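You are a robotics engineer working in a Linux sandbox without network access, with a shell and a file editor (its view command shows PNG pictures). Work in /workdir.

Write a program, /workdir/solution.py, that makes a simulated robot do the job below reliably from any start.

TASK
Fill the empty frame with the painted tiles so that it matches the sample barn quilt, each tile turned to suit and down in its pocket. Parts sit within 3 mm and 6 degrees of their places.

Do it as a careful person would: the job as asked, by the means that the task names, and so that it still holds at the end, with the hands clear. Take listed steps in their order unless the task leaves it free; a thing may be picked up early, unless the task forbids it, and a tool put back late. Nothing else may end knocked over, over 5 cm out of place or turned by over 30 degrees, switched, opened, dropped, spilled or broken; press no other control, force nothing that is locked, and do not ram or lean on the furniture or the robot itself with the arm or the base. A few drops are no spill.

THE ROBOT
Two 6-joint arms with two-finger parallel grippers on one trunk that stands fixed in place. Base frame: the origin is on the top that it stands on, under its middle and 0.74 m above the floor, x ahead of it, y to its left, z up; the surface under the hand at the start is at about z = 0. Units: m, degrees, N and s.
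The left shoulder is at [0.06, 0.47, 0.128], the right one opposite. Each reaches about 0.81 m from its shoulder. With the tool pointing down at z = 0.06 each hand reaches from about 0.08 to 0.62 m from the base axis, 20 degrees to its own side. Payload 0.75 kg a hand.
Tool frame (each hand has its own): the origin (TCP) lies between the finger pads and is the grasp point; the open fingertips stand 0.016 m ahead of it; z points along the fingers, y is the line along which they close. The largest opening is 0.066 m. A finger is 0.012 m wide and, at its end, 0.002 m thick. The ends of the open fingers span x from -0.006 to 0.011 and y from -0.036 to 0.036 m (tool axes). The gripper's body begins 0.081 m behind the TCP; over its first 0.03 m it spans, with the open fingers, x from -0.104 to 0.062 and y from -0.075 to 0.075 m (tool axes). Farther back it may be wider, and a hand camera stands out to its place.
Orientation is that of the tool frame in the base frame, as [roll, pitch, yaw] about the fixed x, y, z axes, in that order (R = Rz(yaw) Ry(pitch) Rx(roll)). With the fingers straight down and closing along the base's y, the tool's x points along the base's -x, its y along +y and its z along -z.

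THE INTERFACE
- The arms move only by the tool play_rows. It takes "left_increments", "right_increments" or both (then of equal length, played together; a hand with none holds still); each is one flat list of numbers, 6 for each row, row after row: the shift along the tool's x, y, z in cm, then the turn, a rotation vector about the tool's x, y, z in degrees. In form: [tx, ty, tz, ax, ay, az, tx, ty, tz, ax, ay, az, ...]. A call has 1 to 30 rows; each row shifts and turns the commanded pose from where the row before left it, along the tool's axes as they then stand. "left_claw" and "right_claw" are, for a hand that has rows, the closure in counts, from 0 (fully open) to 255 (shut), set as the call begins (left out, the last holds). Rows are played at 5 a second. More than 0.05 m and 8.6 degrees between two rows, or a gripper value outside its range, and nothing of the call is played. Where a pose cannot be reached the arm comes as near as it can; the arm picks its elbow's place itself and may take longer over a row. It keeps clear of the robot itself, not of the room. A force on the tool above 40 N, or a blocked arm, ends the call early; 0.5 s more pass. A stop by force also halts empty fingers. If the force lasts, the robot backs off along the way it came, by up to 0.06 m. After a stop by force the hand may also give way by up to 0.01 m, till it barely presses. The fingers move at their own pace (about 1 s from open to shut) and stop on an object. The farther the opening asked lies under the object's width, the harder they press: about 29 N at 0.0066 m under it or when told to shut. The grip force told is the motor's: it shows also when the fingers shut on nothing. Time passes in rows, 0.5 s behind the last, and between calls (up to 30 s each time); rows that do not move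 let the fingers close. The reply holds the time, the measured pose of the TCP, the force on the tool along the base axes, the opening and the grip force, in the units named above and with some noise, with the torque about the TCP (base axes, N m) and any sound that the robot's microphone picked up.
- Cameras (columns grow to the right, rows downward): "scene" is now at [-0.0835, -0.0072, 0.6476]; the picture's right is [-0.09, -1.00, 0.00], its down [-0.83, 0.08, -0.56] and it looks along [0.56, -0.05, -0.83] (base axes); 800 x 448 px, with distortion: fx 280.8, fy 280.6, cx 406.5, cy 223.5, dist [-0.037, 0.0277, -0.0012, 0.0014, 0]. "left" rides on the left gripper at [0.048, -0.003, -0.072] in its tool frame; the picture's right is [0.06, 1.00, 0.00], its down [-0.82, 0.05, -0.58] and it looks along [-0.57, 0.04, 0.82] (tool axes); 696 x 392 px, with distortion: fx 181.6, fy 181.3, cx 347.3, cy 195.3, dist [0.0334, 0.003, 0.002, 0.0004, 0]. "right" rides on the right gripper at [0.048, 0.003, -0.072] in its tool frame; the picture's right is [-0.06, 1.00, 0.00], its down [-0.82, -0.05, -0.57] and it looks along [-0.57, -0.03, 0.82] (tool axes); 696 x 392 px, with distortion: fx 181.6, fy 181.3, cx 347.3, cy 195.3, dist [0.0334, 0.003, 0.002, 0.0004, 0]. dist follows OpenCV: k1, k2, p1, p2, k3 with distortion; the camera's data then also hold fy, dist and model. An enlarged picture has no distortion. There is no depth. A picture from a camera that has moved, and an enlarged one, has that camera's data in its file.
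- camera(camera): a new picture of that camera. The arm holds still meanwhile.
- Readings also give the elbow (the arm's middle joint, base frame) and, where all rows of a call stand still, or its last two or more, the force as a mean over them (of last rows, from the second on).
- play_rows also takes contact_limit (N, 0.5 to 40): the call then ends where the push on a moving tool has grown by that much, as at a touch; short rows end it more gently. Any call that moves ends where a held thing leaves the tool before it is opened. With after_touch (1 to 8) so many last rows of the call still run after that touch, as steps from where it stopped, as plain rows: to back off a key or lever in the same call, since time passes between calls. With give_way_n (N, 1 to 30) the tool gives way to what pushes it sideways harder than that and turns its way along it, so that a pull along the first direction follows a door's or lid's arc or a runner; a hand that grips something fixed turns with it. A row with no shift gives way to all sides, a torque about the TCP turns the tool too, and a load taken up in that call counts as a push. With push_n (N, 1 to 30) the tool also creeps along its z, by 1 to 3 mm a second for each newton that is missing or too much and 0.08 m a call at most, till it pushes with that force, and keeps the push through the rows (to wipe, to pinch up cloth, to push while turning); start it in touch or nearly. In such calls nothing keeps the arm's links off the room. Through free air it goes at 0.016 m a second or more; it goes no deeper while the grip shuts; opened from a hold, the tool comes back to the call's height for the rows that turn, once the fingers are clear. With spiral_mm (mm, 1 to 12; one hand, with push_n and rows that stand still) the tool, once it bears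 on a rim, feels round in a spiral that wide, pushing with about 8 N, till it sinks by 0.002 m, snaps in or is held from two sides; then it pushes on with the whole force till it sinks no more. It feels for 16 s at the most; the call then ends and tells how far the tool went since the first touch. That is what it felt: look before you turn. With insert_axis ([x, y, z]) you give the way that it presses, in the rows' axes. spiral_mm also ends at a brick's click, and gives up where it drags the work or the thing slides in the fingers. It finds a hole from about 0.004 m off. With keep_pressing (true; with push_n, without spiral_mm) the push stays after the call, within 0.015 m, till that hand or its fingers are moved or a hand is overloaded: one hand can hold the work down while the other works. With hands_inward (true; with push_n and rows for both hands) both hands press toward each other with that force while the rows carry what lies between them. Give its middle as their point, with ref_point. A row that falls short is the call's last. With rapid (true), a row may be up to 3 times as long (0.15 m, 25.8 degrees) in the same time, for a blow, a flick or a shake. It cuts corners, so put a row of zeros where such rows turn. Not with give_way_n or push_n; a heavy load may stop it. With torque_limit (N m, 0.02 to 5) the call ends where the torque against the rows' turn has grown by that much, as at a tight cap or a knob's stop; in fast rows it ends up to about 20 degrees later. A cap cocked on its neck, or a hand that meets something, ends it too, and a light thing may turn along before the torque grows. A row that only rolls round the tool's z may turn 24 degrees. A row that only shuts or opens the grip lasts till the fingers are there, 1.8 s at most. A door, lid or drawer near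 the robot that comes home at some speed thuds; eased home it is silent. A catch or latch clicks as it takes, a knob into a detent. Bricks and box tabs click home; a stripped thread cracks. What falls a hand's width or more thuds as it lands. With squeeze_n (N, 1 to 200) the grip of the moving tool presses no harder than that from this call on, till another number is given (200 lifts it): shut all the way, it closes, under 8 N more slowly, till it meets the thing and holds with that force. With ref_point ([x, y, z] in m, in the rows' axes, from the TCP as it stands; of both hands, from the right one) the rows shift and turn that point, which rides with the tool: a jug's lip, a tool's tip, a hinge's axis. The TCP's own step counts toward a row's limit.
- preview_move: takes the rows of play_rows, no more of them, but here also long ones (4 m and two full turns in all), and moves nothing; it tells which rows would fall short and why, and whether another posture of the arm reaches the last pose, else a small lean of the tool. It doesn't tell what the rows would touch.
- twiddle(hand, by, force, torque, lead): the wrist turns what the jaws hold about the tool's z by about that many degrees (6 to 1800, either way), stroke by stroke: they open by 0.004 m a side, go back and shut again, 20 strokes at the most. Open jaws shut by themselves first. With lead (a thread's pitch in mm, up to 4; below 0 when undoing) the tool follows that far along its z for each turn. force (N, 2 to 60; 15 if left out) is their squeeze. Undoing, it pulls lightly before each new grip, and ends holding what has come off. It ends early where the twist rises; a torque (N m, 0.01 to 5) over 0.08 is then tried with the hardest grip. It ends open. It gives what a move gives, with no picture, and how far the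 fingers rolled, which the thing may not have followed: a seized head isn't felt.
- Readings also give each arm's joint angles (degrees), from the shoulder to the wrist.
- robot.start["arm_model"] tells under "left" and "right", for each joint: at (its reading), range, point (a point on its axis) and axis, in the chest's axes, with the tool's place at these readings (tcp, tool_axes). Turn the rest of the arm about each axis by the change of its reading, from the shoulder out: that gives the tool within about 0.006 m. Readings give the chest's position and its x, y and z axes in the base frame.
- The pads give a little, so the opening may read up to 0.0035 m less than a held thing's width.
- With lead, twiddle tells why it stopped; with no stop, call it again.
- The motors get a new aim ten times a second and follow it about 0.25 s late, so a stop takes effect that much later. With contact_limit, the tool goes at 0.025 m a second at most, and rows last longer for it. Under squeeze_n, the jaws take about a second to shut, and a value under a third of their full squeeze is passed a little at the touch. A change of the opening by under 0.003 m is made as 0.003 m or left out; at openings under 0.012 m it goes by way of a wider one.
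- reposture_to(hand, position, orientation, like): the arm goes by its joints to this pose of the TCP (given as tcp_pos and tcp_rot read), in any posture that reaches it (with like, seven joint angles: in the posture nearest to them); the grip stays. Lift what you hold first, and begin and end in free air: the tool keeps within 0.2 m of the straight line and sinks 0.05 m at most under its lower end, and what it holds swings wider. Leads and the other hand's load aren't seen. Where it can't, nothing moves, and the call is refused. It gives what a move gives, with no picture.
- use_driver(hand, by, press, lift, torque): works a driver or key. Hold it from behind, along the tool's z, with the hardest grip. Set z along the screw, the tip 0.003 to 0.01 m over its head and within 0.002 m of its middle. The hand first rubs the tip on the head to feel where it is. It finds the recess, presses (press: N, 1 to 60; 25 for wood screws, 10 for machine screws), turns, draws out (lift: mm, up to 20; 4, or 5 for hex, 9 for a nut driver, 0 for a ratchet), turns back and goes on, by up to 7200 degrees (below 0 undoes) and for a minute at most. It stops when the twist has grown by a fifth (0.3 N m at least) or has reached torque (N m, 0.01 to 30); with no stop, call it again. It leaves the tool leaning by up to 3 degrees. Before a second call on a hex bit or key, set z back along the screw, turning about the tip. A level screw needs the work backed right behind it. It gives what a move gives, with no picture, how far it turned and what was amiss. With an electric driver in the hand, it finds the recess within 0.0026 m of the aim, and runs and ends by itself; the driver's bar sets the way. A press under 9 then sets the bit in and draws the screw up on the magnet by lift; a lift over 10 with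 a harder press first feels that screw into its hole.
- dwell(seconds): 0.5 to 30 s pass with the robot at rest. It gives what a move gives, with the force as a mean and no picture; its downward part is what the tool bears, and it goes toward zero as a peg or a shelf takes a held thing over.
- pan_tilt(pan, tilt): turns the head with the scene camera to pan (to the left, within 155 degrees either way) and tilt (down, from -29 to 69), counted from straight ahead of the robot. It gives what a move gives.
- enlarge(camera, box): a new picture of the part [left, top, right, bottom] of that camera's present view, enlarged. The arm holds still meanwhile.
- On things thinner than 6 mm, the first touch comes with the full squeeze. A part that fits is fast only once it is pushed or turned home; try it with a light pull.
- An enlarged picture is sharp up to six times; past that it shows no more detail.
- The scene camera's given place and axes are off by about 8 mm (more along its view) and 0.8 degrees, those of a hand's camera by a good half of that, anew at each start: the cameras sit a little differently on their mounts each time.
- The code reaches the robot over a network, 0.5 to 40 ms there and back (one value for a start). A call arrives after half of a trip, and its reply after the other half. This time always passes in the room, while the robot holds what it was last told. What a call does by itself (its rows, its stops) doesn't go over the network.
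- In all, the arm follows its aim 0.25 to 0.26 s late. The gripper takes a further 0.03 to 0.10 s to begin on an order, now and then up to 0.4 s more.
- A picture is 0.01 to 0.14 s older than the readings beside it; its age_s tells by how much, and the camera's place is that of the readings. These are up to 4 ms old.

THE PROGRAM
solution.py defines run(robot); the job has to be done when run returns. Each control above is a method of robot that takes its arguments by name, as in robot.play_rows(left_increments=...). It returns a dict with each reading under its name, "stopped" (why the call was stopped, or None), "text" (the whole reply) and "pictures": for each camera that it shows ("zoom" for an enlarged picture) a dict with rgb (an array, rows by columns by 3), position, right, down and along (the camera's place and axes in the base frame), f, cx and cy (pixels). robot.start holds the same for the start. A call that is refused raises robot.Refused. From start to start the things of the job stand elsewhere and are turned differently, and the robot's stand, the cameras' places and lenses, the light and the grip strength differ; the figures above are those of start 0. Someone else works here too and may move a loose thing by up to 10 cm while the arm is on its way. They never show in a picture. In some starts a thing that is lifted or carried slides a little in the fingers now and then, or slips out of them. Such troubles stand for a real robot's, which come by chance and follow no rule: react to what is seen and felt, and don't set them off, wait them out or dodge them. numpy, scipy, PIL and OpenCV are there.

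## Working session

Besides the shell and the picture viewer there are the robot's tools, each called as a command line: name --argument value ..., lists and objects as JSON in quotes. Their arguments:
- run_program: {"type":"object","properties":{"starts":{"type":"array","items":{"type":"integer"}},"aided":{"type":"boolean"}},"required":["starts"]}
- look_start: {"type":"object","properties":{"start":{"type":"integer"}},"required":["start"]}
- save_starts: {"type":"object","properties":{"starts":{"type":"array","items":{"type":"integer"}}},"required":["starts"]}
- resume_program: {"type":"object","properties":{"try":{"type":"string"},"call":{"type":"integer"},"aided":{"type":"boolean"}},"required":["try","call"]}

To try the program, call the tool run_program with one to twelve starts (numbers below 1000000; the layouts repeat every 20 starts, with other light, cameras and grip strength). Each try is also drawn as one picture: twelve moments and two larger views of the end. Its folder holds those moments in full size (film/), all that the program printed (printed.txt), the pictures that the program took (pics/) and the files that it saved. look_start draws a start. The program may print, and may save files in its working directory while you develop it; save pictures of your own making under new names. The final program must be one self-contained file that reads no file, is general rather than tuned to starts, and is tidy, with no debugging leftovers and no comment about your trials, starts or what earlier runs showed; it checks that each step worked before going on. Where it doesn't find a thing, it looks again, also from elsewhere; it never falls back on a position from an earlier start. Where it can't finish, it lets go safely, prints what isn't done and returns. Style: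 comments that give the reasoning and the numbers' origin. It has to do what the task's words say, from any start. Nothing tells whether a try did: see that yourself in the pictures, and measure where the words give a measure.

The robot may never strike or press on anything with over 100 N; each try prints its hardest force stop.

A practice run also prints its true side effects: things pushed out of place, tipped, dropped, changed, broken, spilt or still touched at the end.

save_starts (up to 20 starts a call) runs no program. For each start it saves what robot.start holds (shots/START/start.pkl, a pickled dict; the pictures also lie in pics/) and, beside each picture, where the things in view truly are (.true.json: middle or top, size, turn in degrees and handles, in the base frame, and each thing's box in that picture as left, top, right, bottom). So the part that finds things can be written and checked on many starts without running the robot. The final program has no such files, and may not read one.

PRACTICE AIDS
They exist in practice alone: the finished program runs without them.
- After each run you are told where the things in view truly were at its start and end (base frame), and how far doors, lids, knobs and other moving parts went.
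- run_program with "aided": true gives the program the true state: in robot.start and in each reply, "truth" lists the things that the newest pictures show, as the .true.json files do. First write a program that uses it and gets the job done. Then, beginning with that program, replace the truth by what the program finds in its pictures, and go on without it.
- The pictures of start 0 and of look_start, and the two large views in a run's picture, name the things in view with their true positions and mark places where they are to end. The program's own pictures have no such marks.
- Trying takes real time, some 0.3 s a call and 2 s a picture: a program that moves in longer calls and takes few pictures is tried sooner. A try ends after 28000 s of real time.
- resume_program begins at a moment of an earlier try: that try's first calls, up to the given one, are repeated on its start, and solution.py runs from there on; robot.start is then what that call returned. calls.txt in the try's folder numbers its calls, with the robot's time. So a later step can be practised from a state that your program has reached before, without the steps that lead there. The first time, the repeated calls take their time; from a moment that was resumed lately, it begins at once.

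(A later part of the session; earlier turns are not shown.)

```bash
cd /workdir && ls && wc -l src/*.py && cat build.sh && cat src/a_head.py && ls runs | tail -30
```

```text
build.sh
pics
runs
shots
solution.py
src
src_011
start0
tmp
  117 src/a_head.py
  457 src/b_vision.py
  356 src/c_arm.py
  559 src/d_job.py
   67 src/z_dev.py
 1556 total
#!/bin/sh
cd /workdir
if [ "$1" = final ]; then cat src/a_head.py src/b_vision.py src/c_arm.py src/d_job.py > solution.py
else cat src/a_head.py src/b_vision.py src/c_arm.py src/d_job.py src/z_dev.py > solution.py; fi
python -c "import ast;ast.parse(open('solution.py').read())"
"""Copy the sample barn quilt into the empty frame, tile by tile.

The head camera reads the sample and finds the frame and the loose tiles. The
arms are too soft and their readings too far off (a centimetre, some degrees)
for pockets with half a millimetre of play, so each arm is calibrated against
the frame, and every grip and every insertion is aimed by the hand's camera.

Poses are 4 x 4 matrices in the base frame; lengths are in metres and angles in
radians unless a name or a comment says otherwise.
"""
import contextlib
import copy
import itertools

import cv2
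import numpy as np
from scipy.optimize import linear_sum_assignment
from scipy.spatial.transform import Rotation

MM = 0.001
DEG = np.pi / 180

# Sizes of the parts, measured in calibrated close-up pictures. A tile's own
# frame lies in the middle of its top, with the corner of its key colour (the
# one that is not cream or yellow) towards +x, +y. The quilt frame's own frame
# lies in the middle of its floor, x pointing away from the robot.
HALF_TILE = 20 * MM
TILE_HEIGHT = 18 * MM
PITCH = 44 * MM
HALF_POCKET = 20.5 * MM
DIVIDER_HEIGHT = 8.1 * MM
RIM_HEIGHT = 11.5 * MM
WALL_FOOT = 1.7 * MM        # where the dark walls seem to begin, over a seated tile's foot
HALF_FRAME = 101.3 * MM
BOARD_Z = 9 * MM
FLOOR_Z = 15 * MM
# The fingers are wedges; measured from their silhouettes in the hand cameras.
TIP_HALF_WIDTH = 5.3 * MM
WIDENING = 0.167
THICKENING = 0.49
POCKETS = list(itertools.product(range(4), repeat=2))
SIDES = np.array([[1., 0, 0], [0, 1, 0], [-1, 0, 0], [0, -1, 0]])
UP = np.array([0., 0, 1])


# ------------------------------------------------------------------ geometry

def pose(position=(0, 0, 0), turn=(0, 0, 0)):
    """A pose from a position and a rotation vector or matrix."""
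    turn = np.asarray(turn, float)
    result = np.eye(4)
    result[:3, :3] = turn if turn.ndim == 2 else cv2.Rodrigues(turn)[0]
    result[:3, 3] = position
    return result


def inverse(a):
    return pose(-a[:3, :3].T @ a[:3, 3], a[:3, :3].T)


def apply(a, points):
    return np.asarray(points) @ a[:3, :3].T + a[:3, 3]


def shifted(a, shift):
    """The pose moved along the base axes."""
    return pose(shift) @ a


def rotation_vector(matrix):
    return Rotation.from_matrix(matrix[:3, :3]).as_rotvec()


def difference(a, b):
    """Shift and turn that lead from a to b, along the axes of a."""
    step = inverse(a) @ b
    return np.r_[step[:3, 3], rotation_vector(step)]


def twist(a, b):
    """Shift and turn that lead from a to b, along the base axes."""
    return np.r_[b[:3, 3] - a[:3, 3], rotation_vector(b @ inverse(a))]


def stepped(a, step):
    return a @ pose(step[:3], step[3:])


def yaw_of(a):
    return np.arctan2(a[1, 0] - a[0, 1], a[0, 0] + a[1, 1])


def tilt_of(a):
    return np.arccos(min(1.0, abs(a[2, 2])))


def wrapped(angle):
    return (angle + np.pi) % (2 * np.pi) - np.pi


def unit(v):
    return v / np.linalg.norm(v, axis=-1, keepdims=True)


def ramp(x, low, high):
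    return np.clip((x - low) / (high - low), 0, 1)


def spread(shift, turn):
    """Standard deviations of a pose from millimetres and degrees."""
    return np.r_[np.ones(3) * shift * MM, np.ones(3) * turn * DEG]


def pocket_middle(pocket):
    """Rows count from the far side, columns from the left, as in the sample."""
    return np.array([1.5 - pocket[0], 1.5 - pocket[1], 0]) * PITCH

007_start0
007_start10
007_start13
007_start16
007_start17
007_start3
007_start7
007_start9
008_start3
009_start0
009_start10
009_start16
009_start3
010_start0
010_start10
010_start16
010_start3
011_start0
011_start10
011_start16
011_start3
012_start21
012_start22
012_start24
012_start25
012_start26
012_start28
012_start3
012_start31
013_start25
```

```bash
cd /workdir && cat src/c_arm.py
```

```text
# ---------------------------------------------------------------------- arms

class Trouble(Exception):
    """A step did not work out; the scene has to be looked at anew."""


JOINTS = [0, 1, 3, 4, 5, 6]             # the third of the seven readings is fixed
TIPS = pose((0, 0, 0.016))              # the fingertips, seen from the TCP
DOWN = pose(turn=np.diag([-1., 1, -1]))
WRIST_BACK = 0.216                      # from the fingertips to the wrist's centre
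LONGEST_REACH = 0.599                   # upper arm and forearm add up to 0.606
EASY_REACH = 0.51                       # beyond it the hand's scatter grows from 1 to several mm
FULL_OPENING = 66.1 * MM
TRAVEL_Z = 0.07                         # a held tile then clears the others by 25 mm
HAND_VIEW = [150, 20, 545, 242]         # the part of the picture ahead of the fingers
WIDE_VIEW = [70, 0, 626, 313]
TIP_VIEW = [240, 95, 460, 219]

# What the readings do not tell, with its usual size: the place of the arm's
# foot, the zeros of four joints, the seat of the hand and the sag of three links.
ERROR_SIZES = np.r_[spread(12, (0.5, 0.5, 3)), np.full(4, 3 * DEG),
                    spread(2.5, (0.6, 0.6, 3)), np.full(3, 3 * DEG)]

# A joint follows its aim only once that leads by enough to beat the friction.
# Middle and half width of this dead band, fitted to free moves of these arms;
# two parts grow with gravity's lever about the joint (per metre).
SAG = np.array([0, 2.23, 1.81, 2.5, 0, 0]) * DEG
FRICTION = np.array([0.1, 0.15, 0.43, 0.12, 0.19, 0.12]) * DEG
LOAD_FRICTION = np.array([0, 1.27, 0, 0, 0, 0]) * DEG
ROW_UNITS = spread(10, 1)               # rows are given in centimetres and degrees


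def read_pose(reply, side):
    turn = Rotation.from_euler("xyz", reply[side + "_tcp_rot"], degrees=True)
    return pose(reply[side + "_tcp_pos"], turn.as_matrix())


class Arm:
    """One arm, moved by the true pose of its fingertips."""

    def __init__(self, robot, side):
        self.robot, self.side = robot, side
        self.outwards = 1 if side == "left" else -1
        # Beside the board, out of the head camera's sight lines and the other arm's way.
        self.parking = pose((0.27, 0.42 * self.outwards, 0.24)) @ DOWN
        start = robot.start
        model = start["arm_model"][side]
        self.home = np.radians(model["at"])[JOINTS]
        self.limits = np.radians(model["range"])[JOINTS]
        self.points = np.array(model["point"])[JOINTS] + start["chest position"]
        self.axes = unit(np.array(model["axis"])[JOINTS])
        self.home_tcp = read_pose(start, side)
        self.stated_mount = inverse(self.home_tcp) @ camera_pose(start["pictures"][side])
        self.mount = inverse(TIPS) @ self.stated_mount
        self.errors = np.zeros(len(ERROR_SIZES))
        self.doubt = np.diag(ERROR_SIZES ** 2)
        self.joints = self.aim = self.home
        self.command, self.command_known = self.home_tcp, False     # the pose that rows start from
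        self.gap = start[side + "_finger_gap"]
        self.tile = self.held = None    # the tile in the fingers, and its pose seen from their tips

    # Kinematics

    def tcp(self, joints):
        """The TCP as the robot reads it, and its Jacobian."""
        chain, axes, points = np.eye(4), [], []
        for axis, point, angle in zip(self.axes, self.points, joints - self.home):
            axes.append(chain[:3, :3] @ axis)
            points.append(apply(chain, point))
            link = pose(turn=axis * angle)
            link[:3, 3] = point - link[:3, :3] @ point
            chain = chain @ link
        chain = chain @ self.home_tcp
        return chain, np.vstack([np.cross(axes, chain[:3, 3] - points).T, np.transpose(axes)])

    def read_tcp(self, joints):
        return self.tcp(joints)[0]

    def tips(self, joints=None, errors=None):
        """Where the fingertips truly are at these joint readings."""
        joints = self.joints if joints is None else joints
        errors = self.errors if errors is None else errors
        levers = self.tcp(joints)[1][2]     # gravity's lever about each joint
        bend = np.r_[0, errors[6:10], 0] + levers * np.r_[0, errors[[16, 17, 18, 18]], 0]
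        foot = stepped(pose(self.points[1]), errors[:6]) @ pose(-self.points[1])
        return stepped(foot @ self.tcp(joints + bend)[0] @ TIPS, errors[10:16])

    def solve(self, target, joints, forward):
        """Newton's method for forward(joints) = target, from the given joints."""
        for _ in range(40):
            miss = twist(forward(joints), target)
            if np.abs(miss).max() < 1e-5:
                return joints
            slope = self.tcp(joints)[1]
            step = np.linalg.solve(slope.T @ slope + 1e-6 * np.eye(6), slope.T @ miss)
            joints = joints + step * min(1, 0.3 / np.abs(step).max())
            joints[2] = max(joints[2], 4 * DEG)     # the elbow stays up
        raise Trouble(f"the {self.side} arm cannot reach")

    def joints_for(self, tips, near=None):
        joints = self.solve(tips, self.joints if near is None else near, self.tips).copy()
        joints[5] = wrapped(joints[5])
        if np.any(joints < self.limits[:, 0] + 2 * DEG) or np.any(joints > self.limits[:, 1] - 2 * DEG):
            raise Trouble(f"the {self.side} arm would meet a joint's limit")
        return joints

    def short_step(self, tips, joints):
        """Joint angles after a short step, and which joints rest in it.

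        The dead bands of shoulder and elbow are some 10 mm wide at the hand,
        and turning them round spoils the height. So both rest in a level step,
        and the shoulder wherever it would have to rise. The hand pitches
        instead, by a degree for 4 mm.
        """
        usual, spared = self.joints_for(tips, joints), joints
        level = abs(tips[2, 3] - self.tips(joints)[2, 3]) < 0.5 * MM
        resting = np.array([0, level or usual[1] < joints[1], level, 0, 0, 0], bool)
        for _ in range(5):
            slope = self.tcp(spared)[1]
            slope[:3, 1] = 0                        # this column now stands for the pitch,
            if level:
                slope[:, 2] = np.r_[UP, 0, 0, 0]    # and this one for the height
            step = np.linalg.solve(slope, twist(self.tips(spared), tips))
            pitch, step[resting] = abs(step[1]), 0
            spared = spared + np.clip(step, -0.2, 0.2)
        if resting.any() and pitch < 2.5 * DEG and np.abs(step).max() < 1e-3:
            return spared, resting
        return usual, np.zeros(6, bool)

    def shoulder(self):
        return self.points[1] + self.errors[:3]

    def reach(self, tips):
        """From the shoulder to the wrist."""
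        return np.linalg.norm(apply(tips, -UP * WRIST_BACK) - self.shoulder())

    def strain(self, tips):
        """0 for an easy pose, growing towards a stretched arm, infinite out of reach."""
        x, y, _ = apply(tips, -UP * WRIST_BACK) - self.shoulder()
        roll = wrapped(np.arctan2(y, x) - yaw_of(tips @ DOWN))
        if self.reach(tips) > LONGEST_REACH or abs(roll) > 160 * DEG:
            return np.inf
        return (max(0, self.reach(tips) - EASY_REACH) / 0.043) ** 2

    def drawn_in(self, tips, spare=8 * MM):
        """The pose, moved towards the shoulder till that much reach is to spare."""
        while self.reach(tips) > LONGEST_REACH - spare and abs(tips[2, 3]) < 0.3:
            tips = shifted(tips, 2 * MM * unit((self.shoulder() - tips[:3, 3]) * (1, 1, 0)))
        return tips

    # Motion

    def line(self, start, end, step):
        """Joint angles along a straight line of the TCP. The wrist's roll is
        spread evenly over it, so that it never passes its stop."""
        first, last = self.read_tcp(start), self.read_tcp(end)
        swing = np.cross(first[:3, 2], last[:3, 2])
        swing *= np.arccos(min(1, first[:3, 2] @ last[:3, 2])) / (np.linalg.norm(swing) + 1e-12)
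        shift = last[:3, 3] - first[:3, 3]
        turn = np.linalg.norm(swing) + abs(end[5] - start[5]) + 1.5 * abs(end[0] - start[0])
        count = int(np.ceil(max(np.linalg.norm(shift) / step, turn / (8 * DEG), 1)))
        path = [start]
        for part in np.arange(1, count) / count:
            between = pose(first[:3, 3] + part * shift, pose(turn=part * swing)[:3, :3] @ first[:3, :3])
            joints = self.solve(between, path[-1], self.read_tcp).copy()
            joints[5] = start[5] + part * (end[5] - start[5])
            path.append(joints)
        return path[1:] + [end]

    def band(self, joints):
        """Middle and half width of each joint's dead band."""
        levers = self.tcp(joints)[1][2]
        return SAG * levers, FRICTION + LOAD_FRICTION * np.abs(levers)

    def move(self, *legs, opening=None, fine=False):
        """Takes the fingertips along legs of (pose, step per row).

        Each joint's aim is led by its dead band in the way that it has to
        turn, and a row of its own takes up the band where a leg begins. In
        fine moves no joint turns round within a leg.
        """
        aims, joints = [], self.joints
        middle, half = self.band(joints)
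        edge = np.clip((self.aim - joints - middle) / half, -1, 1)
        for target, step in legs:
            if fine:
                end, resting = self.short_step(target, joints)
                count = int(np.linalg.norm(twist(self.tips(joints), target)[:3]) / step) + 1
                path = np.linspace(joints, end, count + 1)[1:]
            else:
                path, resting = self.line(joints, self.joints_for(target, joints), step), False
            for index, following in enumerate(path):
                change = following - joints
                wanted = np.where(np.abs(change) > 0.03 * DEG / len(path), np.sign(change), edge)
                wanted = np.where(resting, 0, wanted)
                if index == 0 and np.any(np.abs(wanted - edge) > 0.7):
                    aims.append(joints + middle + wanted * half)
                joints, edge = following, wanted
                middle, half = self.band(joints)
                aims.append(joints + middle + edge * half)
        self.play(aims + [aims[-1]], opening)

    def level(self, target):
        """The pose at the present height of the fingertips."""
        return shifted(target, UP * (self.tips()[2, 3] - target[2, 3]))

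    def place(self, target, step, tolerance):
        """A fine move, corrected till the fingertips are over the target."""
        self.move((target, step), fine=True)
        for _ in range(2):
            if np.abs(twist(self.tips(), target)[:2]).max() > tolerance:
                self.move((self.level(target), 1 * MM), fine=True)

    def lower(self, target, step, tolerance, slide=False):
        """A fine move down, carried on while the fingertips stay too high.
        With slide, they first go level till they are over the target.
        Returns how much too high they ended."""
        deeper = 0
        for _ in range(3):
            legs = [(self.level(target), 1.5 * MM)] if slide else []
            self.move(*legs, (shifted(target, -UP * deeper), step), fine=True)
            high = self.tips()[2, 3] - target[2, 3]
            if high < tolerance:
                break
            deeper, step = min(deeper + 0.8 * high, 3 * MM), 1 * MM
        return high

    def read(self, reply):
        """The pose is read more finely than the joints, so these are worked out from it."""
        self.gap = reply[self.side + "_finger_gap"]
        self.joints = self.solve(read_pose(reply, self.side),
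                                 np.radians(reply[self.side + "_joint angles"])[JOINTS], self.read_tcp)
        if reply["stopped"] or "out of reach" in reply["text"]:
            self.aim = self.joints + self.band(self.joints)[0]
            self.command, self.command_known = self.read_tcp(self.aim), False
            raise Trouble(f"the {self.side} arm stopped: {reply['stopped'] or 'out of reach'}")

    def play(self, aims, opening=None):
        """Plays joint aims as rows of the TCP."""
        rows, command = [], self.command
        for aim in aims:
            following = self.read_tcp(aim)
            step = difference(command, following)
            parts = int(max(np.linalg.norm(step[:3]) / 0.049, np.linalg.norm(step[3:]) / (8.5 * DEG))) + 1
            for left in range(parts, 0, -1):
                # The robot keeps two decimals of a row; the next row makes up for the rest.
                rows.append(np.round(difference(command, following) / left / ROW_UNITS, 2))
                command = stepped(command, rows[-1] * ROW_UNITS)
        for first in range(0, len(rows), 30):
            order = {self.side + "_increments": np.ravel(rows[first:first + 30]).tolist()}
            if opening is not None:
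                order[self.side + "_claw"] = int(round(255 * (1 - opening / FULL_OPENING)))
            self.read(self.robot.play_rows(**order))
        self.aim, self.command = aims[-1], command

    def reposture(self, tips):
        """Rows only shift a command that the robot does not tell; this names it outright."""
        aim = self.joints_for(tips)
        tcp = self.read_tcp(aim)
        position = tcp[:3, 3].round(3)
        angles = Rotation.from_matrix(tcp[:3, :3]).as_euler("xyz", degrees=True).round(1)
        self.read(self.robot.reposture_to(hand=self.side, position=position.tolist(), orientation=angles.tolist(),
                                          like=np.insert(aim / DEG, 2, 0).tolist()))
        self.command = pose(position, Rotation.from_euler("xyz", angles, degrees=True).as_matrix())
        self.aim, self.command_known = aim, True

    def regain_command(self):
        """After a stop: straight up into free air, and there a new command."""
        if not self.command_known:
            here = self.tips()
            high = self.drawn_in(shifted(here, UP * max(0.01, 0.1 - here[2, 3])))
            self.move((here @ pose(-UP * 8 * MM), 3 * MM), (high, 0.01))
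            self.reposture(high)

    def set_opening(self, opening):
        """Works the fingers alone, and waits till they have come to rest."""
        for _ in range(3):
            before = self.gap
            self.play([self.aim] * 3, opening)
            if abs(self.gap - opening) < MM or abs(self.gap - before) < 0.3 * MM or (opening == 0 and self.grips()):
                break

    def grips(self):
        """Whether the opening is that of a held tile; the pads give by up to 3.5 mm."""
        return 2 * HALF_TILE - 4 * MM < self.gap < 2 * HALF_TILE + 0.8 * MM

    def open_ground(self, tips):
        """The nearest place at travel height where the hand may swing round
        freely: clear of the easel ahead and the camera's pole behind."""
        place = np.array([np.clip(tips[0, 3], 0.22, 0.42), np.clip(tips[1, 3], -0.42, 0.42),
                          max(tips[2, 3], TRAVEL_Z)])
        return shifted(tips, place - tips[:3, 3])

    def travel(self, target, opening=None):
        """Up, across the open ground, and to the target, the last part slowly."""
        here = self.tips()
        raised = [self.drawn_in(shifted(p, UP * max(0, TRAVEL_Z - p[2, 3])), 0) for p in (here, target)]
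        route = [raised[0]]
        if np.linalg.norm(difference(here, target)[3:]) > 15 * DEG or abs(here[1, 3] - target[1, 3]) > 0.1:
            route += [p for p in map(self.open_ground, raised) if self.strain(p) < np.inf]
        route.append(raised[1])
        speed = 0.025 if self.tile else 0.04
        legs, last = [], here
        for waypoint in route:
            if np.abs(difference(last, waypoint)).max() > 2 * MM:
                legs.append((waypoint, speed if legs else 0.015))
                last = waypoint
        self.move(*legs, (target, 5 * MM), opening=opening)

    def park(self):
        if np.linalg.norm(self.tips()[:3, 3] - self.parking[:3, 3]) > 0.04:
            self.travel(self.parking)

    # The hand's camera

    def look(self, box=HAND_VIEW):
        """A view from the hand, with the fingers masked."""
        picture = self.robot.enlarge(camera=self.side, box=box)["pictures"]["zoom"]
        self.joints = self.solve(camera_pose(picture) @ inverse(self.stated_mount), self.joints, self.read_tcp)
        tips = self.tips()
        view = View(picture, tips @ self.mount)
        for side in (-1, 1):
            wedge = finger_points(self.gap, side, *np.meshgrid((-1, 1), (0, 1), (0, 0.07))).reshape(-1, 3)
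            knuckle = (0.02, side * (self.gap / 2 + 0.05), -0.055)
            view.hide(apply(tips, np.vstack([wedge, knuckle])))
        return view

    def find_fingers(self):
        """Learns how the camera sits relative to the fingertips."""
        picture = self.robot.enlarge(camera=self.side, box=TIP_VIEW)["pictures"]["zoom"]
        fit = fit_fingers(View(picture, self.mount), self.gap)
        if fit.share > 0.65:
            self.mount = inverse(fit.pose) @ self.mount
        return fit.share > 0.65

    def learn_errors(self, fit, frame):
        """Corrects the model so that the frame, as just seen, lies at frame
        (iterated Kalman filter)."""
        in_hand = inverse(self.tips()) @ fit.pose
        noise = np.linalg.inv(fit.information + np.diag(spread(100, 30) ** -2.0))
        noise += np.diag(spread(0.4, 0.15) ** 2)    # what the model cannot follow

        def miss(errors):
            return difference(frame, self.tips(errors=errors) @ in_hand)

        errors = self.errors
        for _ in range(2):
            now = miss(errors)
            slope = np.column_stack([(miss(errors + step) - now) / 1e-5
                                     for step in np.eye(len(errors)) * 1e-5])
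            gain = self.doubt @ slope.T @ np.linalg.inv(slope @ self.doubt @ slope.T + noise)
            errors = self.errors - gain @ (now + slope @ (self.errors - errors))
        self.errors = errors
        self.doubt = self.doubt - gain @ slope @ self.doubt + np.diag((0.005 * ERROR_SIZES) ** 2)
```

```bash
cd /workdir && sed -n 1,290p src/d_job.py
```

```text
# ------------------------------------------------------------------- the job

GRIP_DEPTH = 6 * MM     # deeper, a finger would meet the rim or jam between two tiles
RELEASE_OPENING = 43 * MM
ENTRY_GAP = 2.1 * MM    # between a tile's leading corner and its walls: three times the arm's scatter
HOVER = TILE_HEIGHT + 10 * MM       # of that corner over the floor, while the hand takes aim
FLAT = 4.5 * DEG        # a tile needs at least 6 degrees to stick in its pocket
LEANS = np.array([0, 10, -10, 20, -20, 30, -30]) * DEG
HAND = Block(np.eye(4), (-0.104, -0.075, -0.2), (0.075, 0.075, -0.085))     # from the fingertips
HAND_CORNERS = np.array(list(itertools.product(*zip(HAND.low, HAND.high))))
HANDOVER_COST = 5       # against about 1 for a stretched arm, a leaning hand or a tight gap
MOST_STEPS = 70         # the job takes some twenty, handovers included
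MOST_SETBACKS = 8       # in a row


class Tile:
    def __init__(self, kind, placed):
        self.kind, self.pose = kind, placed


def grip_pose(side, lean):
    """The fingertips in the tile's frame: on one of its four sides, leaning
    about the line along which they close."""
    return pose(-UP * GRIP_DEPTH, UP * side * np.pi / 2) @ DOWN @ pose(turn=(0, lean, 0))


def at_travel_height(tips):
    return shifted(tips, UP * max(0, TRAVEL_Z - tips[2, 3]))


def at_rim(pocket):
    """Whether the pocket touches the rim, along the frame's x and along its y."""
    return np.isin(pocket, (0, 3))


def near_any(placed, tiles, distance=0.012):
    return any(np.linalg.norm(tile.pose[:2, 3] - placed[:2, 3]) < distance for tile in tiles)


class Job:
    def __init__(self, robot):
        self.robot = robot
        self.arms = [Arm(robot, "left"), Arm(robot, "right")]
        self.head = np.eye(4)   # how the head camera is off its stated seat
        self.overview = self.frame = self.pattern = self.sample = None
        self.loose = []
        self.seated = {}
        self.failures = []      # (place, arm, what) of attempts that did not work
        self.surveyed = False   # nothing has been touched since the last survey

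    # The head camera

    def head_view(self, low, high):
        """An enlarged view of a box of the room."""
        corners = np.array(list(itertools.product(*zip(low, high))))
        pixels = self.overview.project(corners)
        size = self.overview.free.shape[::-1]
        box = np.r_[np.maximum(pixels.min(0), 0), np.minimum(pixels.max(0), size)]
        picture = self.robot.enlarge(camera="scene", box=box.astype(int).tolist())["pictures"]["zoom"]
        return View(picture, camera_pose(picture) @ self.head)

    def find_frame_and_sample(self):
        for pan, tilt in ((0, 54), (-8, 48), (8, 60), (5, 50)):
            self.robot.pan_tilt(pan=pan, tilt=tilt)
            picture = self.robot.camera(camera="scene")["pictures"]["scene"]
            self.overview, self.head = View(picture, camera_pose(picture)), np.eye(4)
            view = self.head_view((0.14, -0.22, 0), (0.48, 0.22, 0.03))
            guess = spot_frame(view, pose((0.31, 0, FLOOR_Z)), (0.09, 0.14), np.arange(-24, 25, 3) * DEG)
            fit = fit_edges(view, guess, frame_edges, (5, 3, 2, 1, 1), guess, spread(20, 3))
            if fit.share < 0.5:
                continue
            # The frame lies level on the board, which shows how the camera is off.
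            self.frame = pose((*fit.pose[:2, 3], FLOOR_Z), UP * yaw_of(fit.pose))
            self.head = inverse(view.camera) @ self.frame @ inverse(fit.pose) @ view.camera
            sample = read_sample(self.head_view((0.52, -0.26, 0), (0.72, 0.26, 0.25)))
            if sample:
                self.pattern, self.sample = sample
                return
        raise Trouble("the frame or the sample was not found")

    def seat(self, pocket, frame=None):
        """The pose of the tile that belongs in the pocket."""
        frame = self.frame if frame is None else frame
        return frame @ pose(pocket_middle(pocket) + UP * TILE_HEIGHT, UP * self.pattern[pocket][1])

    def tiles(self):
        return self.loose + list(self.seated.values())

    def blocks(self, but=None, margin=0.0):
        return [tile_block(tile.pose, margin) for tile in self.tiles() if tile is not but]

    def missing_kinds(self):
        wanted = [kind for kind, _ in self.pattern.values()]
        known = [tile.kind for tile in self.tiles()]
        return [kind for kind in KEY_COLOURS if known.count(kind) < wanted.count(kind)]

    def add_tiles(self, view, middle, half):
        """Adds the loose tiles that the view shows with their tops in a patch round middle."""
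        view.hide(apply(self.sample, (SIDES + np.roll(SIDES, 1, 0)) * 2.1 * PITCH))
        view = view.behind(self.blocks() + frame_blocks(self.frame))
        found = []
        for kind in self.missing_kinds():
            for guess in spot_tiles(view, kind, middle, half):
                if not near_any(guess, self.tiles()):
                    fit = fit_tile(view, guess, kind, spread((10, 10, 8), 15))
                    found.append((fit.share, Tile(kind, fit.pose)))
        for share, tile in sorted(found, key=lambda entry: -entry[0]):
            # Halves of neighbouring tiles can look like one more tile between them,
            # so one that overlaps others has to be seen all round.
            overlaps = near_any(tile.pose, self.tiles(), 0.034)
            if share > (0.85 if overlaps else 0.6) and not near_any(tile.pose, self.tiles()):
                self.loose.append(tile)

    def check_seated(self, view):
        """Takes tiles off the list of seated ones if the view does not show them so."""
        fits = {pocket: fit_tile(view.behind(self.blocks(tile) + frame_blocks(self.frame)),
                                 tile.pose, tile.kind, spread((3, 3, 1), 5))
                for pocket, tile in self.seated.items()}
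        offs = {pocket: twist(self.seat(pocket), fit.pose) for pocket, fit in fits.items() if fit.share > 0.6}
        # What all tiles are off by is the camera's error.
        common = np.median([np.zeros(2)] + [off[:2] for off in offs.values()], axis=0)
        for pocket, fit in fits.items():
            off = offs.get(pocket)
            if off is None:
                del self.seated[pocket]
            elif np.linalg.norm(off[:2] - common) > 3 * MM or np.abs(off[3:]).max() > FLAT:
                self.loose.append(Tile(self.seated.pop(pocket).kind, fit.pose))

    def survey(self):
        """Checks that the seated tiles are still there and finds all the others."""
        for arm in self.arms:
            arm.park()
        self.loose = []
        middle = self.frame[:3, 3]
        view = self.head_view(middle - (0.13, 0.13, 0), middle + (0.13, 0.13, 0.04))
        self.check_seated(view)
        self.add_tiles(view, middle + UP * (TILE_HEIGHT + DIVIDER_HEIGHT / 2), (HALF_FRAME, HALF_FRAME))
        top = BOARD_Z + TILE_HEIGHT
        for side in (1, -1):
            if self.missing_kinds():
                self.add_tiles(self.head_view((0.07, -0.04 * side, 0), (0.62, 0.58 * side, 0.03)),
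                               (0.34, 0.28 * side, top), (0.27, 0.3))
        # What the head does not see, the hands look for from above.
        for arm in self.arms:
            for x, y in ((0.36, 0.46), (0.47, 0.27), (0.42, 0.08), (0.27, 0.04), (0.25, 0.24)):
                if self.missing_kinds():
                    arm.travel(pose((x, y * arm.outwards, 0.12)) @ DOWN, FULL_OPENING)
                    self.add_tiles(arm.look(WIDE_VIEW), (x, y * arm.outwards, top), (0.16, 0.16))
            arm.park()
        self.surveyed = True

    # Calibration

    def calibrate(self, arm):
        """Finds the fingertips in the hand's picture, then looks at the frame from all round."""
        for y, z in ((0.3, 0.16), (0.36, 0.12), (0.24, 0.2), (0.5, 0.1)):
            arm.travel(pose((0.3, y * arm.outwards, z)) @ DOWN, FULL_OPENING)
            if arm.find_fingers():
                break
        else:
            raise Trouble(f"the {arm.side} fingertips were not found")
        good = 0
        # Shift from the frame's middle towards this arm's side, height, yaw and lean.
        for x, y, z, yaw, lean in ((-0.02, 0.06, 0.15, 0, 0), (0, 0.08, 0.1, -90, -15), (0.05, 0.05, 0.08, -160, 0),
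                                   (-0.05, 0.03, 0.07, 60, 12), (-0.04, 0.07, 0.06, -30, 0),
                                   (-0.04, 0.05, 0.13, -45, 0), (0, 0.06, 0.12, -120, 0)):
            place = np.r_[self.frame[0, 3] + x, self.frame[1, 3] + y * arm.outwards, z]
            target = pose(place, UP * yaw * DEG * arm.outwards) @ DOWN @ pose(turn=(0, lean * DEG, 0))
            arm.travel(arm.drawn_in(target))
            view = arm.look()
            near = 0.05 if good == 0 else 0.018
            guess = spot_frame(view, self.frame, (near, near), yaw_of(self.frame) + np.arange(-8, 9, 2) * DEG,
                               np.arange(-2, 3) * near / 4)
            fit = fit_edges(view, guess, frame_edges, (7, 5, 3, 2, 1, 1), guess, spread(15, 4))
            if fit.share > 0.55 and fit.count > 60:
                arm.learn_errors(fit, self.frame)
                good += 1
            if good == 4:
                break
        if good < 3:
            raise Trouble(f"the {arm.side} hand's camera did not find the frame")
        arm.park()

    # Planning

    def failed(self, placed, arm, what):
        return sum(np.linalg.norm(place - placed[:2, 3]) < 0.015 and (who, did) == (arm, what)
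                   for place, who, did in self.failures)

    def hand_fits(self, arm, tips):
        """Whether the gripper's body clears the table, the easel and the arm's own foot."""
        body = Block(tips, HAND.low, HAND.high)
        easel = apply(self.sample, [(x, y, 0) for x in np.arange(-0.1, 0.12, 0.03)
                                    for y in np.arange(-0.1, 0.11, 0.04)])
        column = [(*arm.shoulder()[:2], z) for z in (0.05, 0.1, 0.15, 0.2)]
        return (apply(tips, HAND_CORNERS)[:, 2].min() > 0.042 and body.distance(easel).min() > 0.025
                and body.distance(column).min() > 0.07)

    def finger_room(self, tile, side):
        """The widest opening, up to 56 mm, at which the fingers pass the tile's neighbours."""
        foot = pose(self.sample[:3, 3] * (1, 1, 0), UP * yaw_of(self.sample))
        blocks = [tile_block(other.pose) for other in self.tiles() if other is not tile
                  and np.linalg.norm(other.pose[:3, 3] - tile.pose[:3, 3]) < 0.08]
        blocks += frame_blocks(self.frame) + [Block(foot, (-0.06, -0.115, 0), (0.1, 0.115, 0.05))]
        for opening in np.arange(56, 43, -2) * MM:
            points = np.vstack([finger_points(opening, end, *np.meshgrid((-1, 1), (0, 1), (0, GRIP_DEPTH, 0.02)))
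                                .reshape(-1, 3) for end in (-1, 1)])
            points = apply(tile.pose @ grip_pose(side, 0), points)
            if min(block.distance(points).min() for block in blocks) > 1.5 * MM:
                break
        return opening

    def pick_costs(self, arm, tile):
        """{(side, lean): cost} of the grips with which the arm can take the tile."""
        costs = {}
        if np.linalg.norm(tile.pose[:3, 3] - arm.shoulder()) > 0.75:
            return costs
        for side in range(4):
            tightness = (56 * MM - self.finger_room(tile, side)) / (6 * MM)
            for lean in LEANS:
                tips = tile.pose @ grip_pose(side, lean)
                cost = max(arm.strain(tips), arm.strain(at_travel_height(tips)))
                if cost < np.inf and tilt_of(tips) < 40 * DEG and self.hand_fits(arm, tips):
                    costs[side, lean] = ((cost + (lean / (20 * DEG)) ** 2) / 2 + tightness ** 2
                                         + 2 * self.failed(tile.pose, arm, ("pick", side)))
        return costs

    def place_costs(self, arm, pocket):
        """{(side, lean): cost} of the grips with which the arm can fill the pocket."""
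        costs = {}
        seat = self.seat(pocket)
        for side, lean in itertools.product(range(4), LEANS[:5]):
            tips = self.entry(arm, pocket, self.frame, ENTRY_GAP, 0) @ grip_pose(side, lean)
            cost = max(arm.strain(tips), arm.strain(at_travel_height(tips)))
            if cost < np.inf:
                beside = sum(near_any(shifted(seat, end * PITCH * tips[:3, 1]), self.seated.values())
                             for end in (-1, 1))
                costs[side, lean] = (cost + 0.5 * beside + (lean / (20 * DEG)) ** 2
                                     + 4 * self.failed(seat, arm, ("insert", side % 2)))
        return costs

    def best_way(self, picks, places):
        """(cost, arm, grip, direct): straight into the pocket, or else to be handed over."""
        ways = [(np.inf, None, None, False)]
        easiest = min([cost for costs in places.values() for cost in costs.values()], default=0)
        for arm, costs in picks.items():
            for grip, cost in costs.items():
                ways.append((cost + places[arm].get(grip, np.inf), arm, grip, True))
                ways.append((cost + HANDOVER_COST + easiest, arm, grip, False))
        return min(ways, key=lambda way: way[0])

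    def pick_options(self, tile):
        return {arm: self.pick_costs(arm, tile) for arm in self.arms}

    def place_options(self, pocket):
        return {arm: self.place_costs(arm, pocket) if pocket else {} for arm in self.arms}

    def plan(self):
        """The next pocket and its tile.

        Pockets are filled row by row, so that one finger always has a free
        side. Tiles are shared out so that few have to change hands.
        """
        empty = [pocket for pocket in POCKETS if pocket not in self.seated]
        for pocket in empty:
            kind = self.pattern[pocket][0]
            tiles = [tile for tile in self.loose if tile.kind == kind]
            pockets = [p for p in empty if self.pattern[p][0] == kind]
            places = [self.place_options(p) for p in pockets]
            # When tiles are short, the earlier pockets get them.
            costs = np.array([[min(self.best_way(picks, place)[0] + 20 * k, 1000) for k, place in enumerate(places)]
                              for picks in map(self.pick_options, tiles)]).reshape(len(tiles), len(pockets))
            for t, p in zip(*linear_sum_assignment(costs)):
                if pockets[p] == pocket and costs[t, p] < 1000:
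                    return pocket, tiles[t]
        raise Trouble("no tile in reach for the empty pockets")

    def take_turn(self, arm):
        """Only one arm at a time works over the board."""
        for other in self.arms:
            if other is not arm:
                other.park()

    # Taking and carrying

    def refind(self, arm, tile, search):
        """Measures a loose tile with the hand's camera."""
        view = arm.look().behind(self.blocks(tile) + frame_blocks(self.frame))
        guesses = [tile.pose]
```

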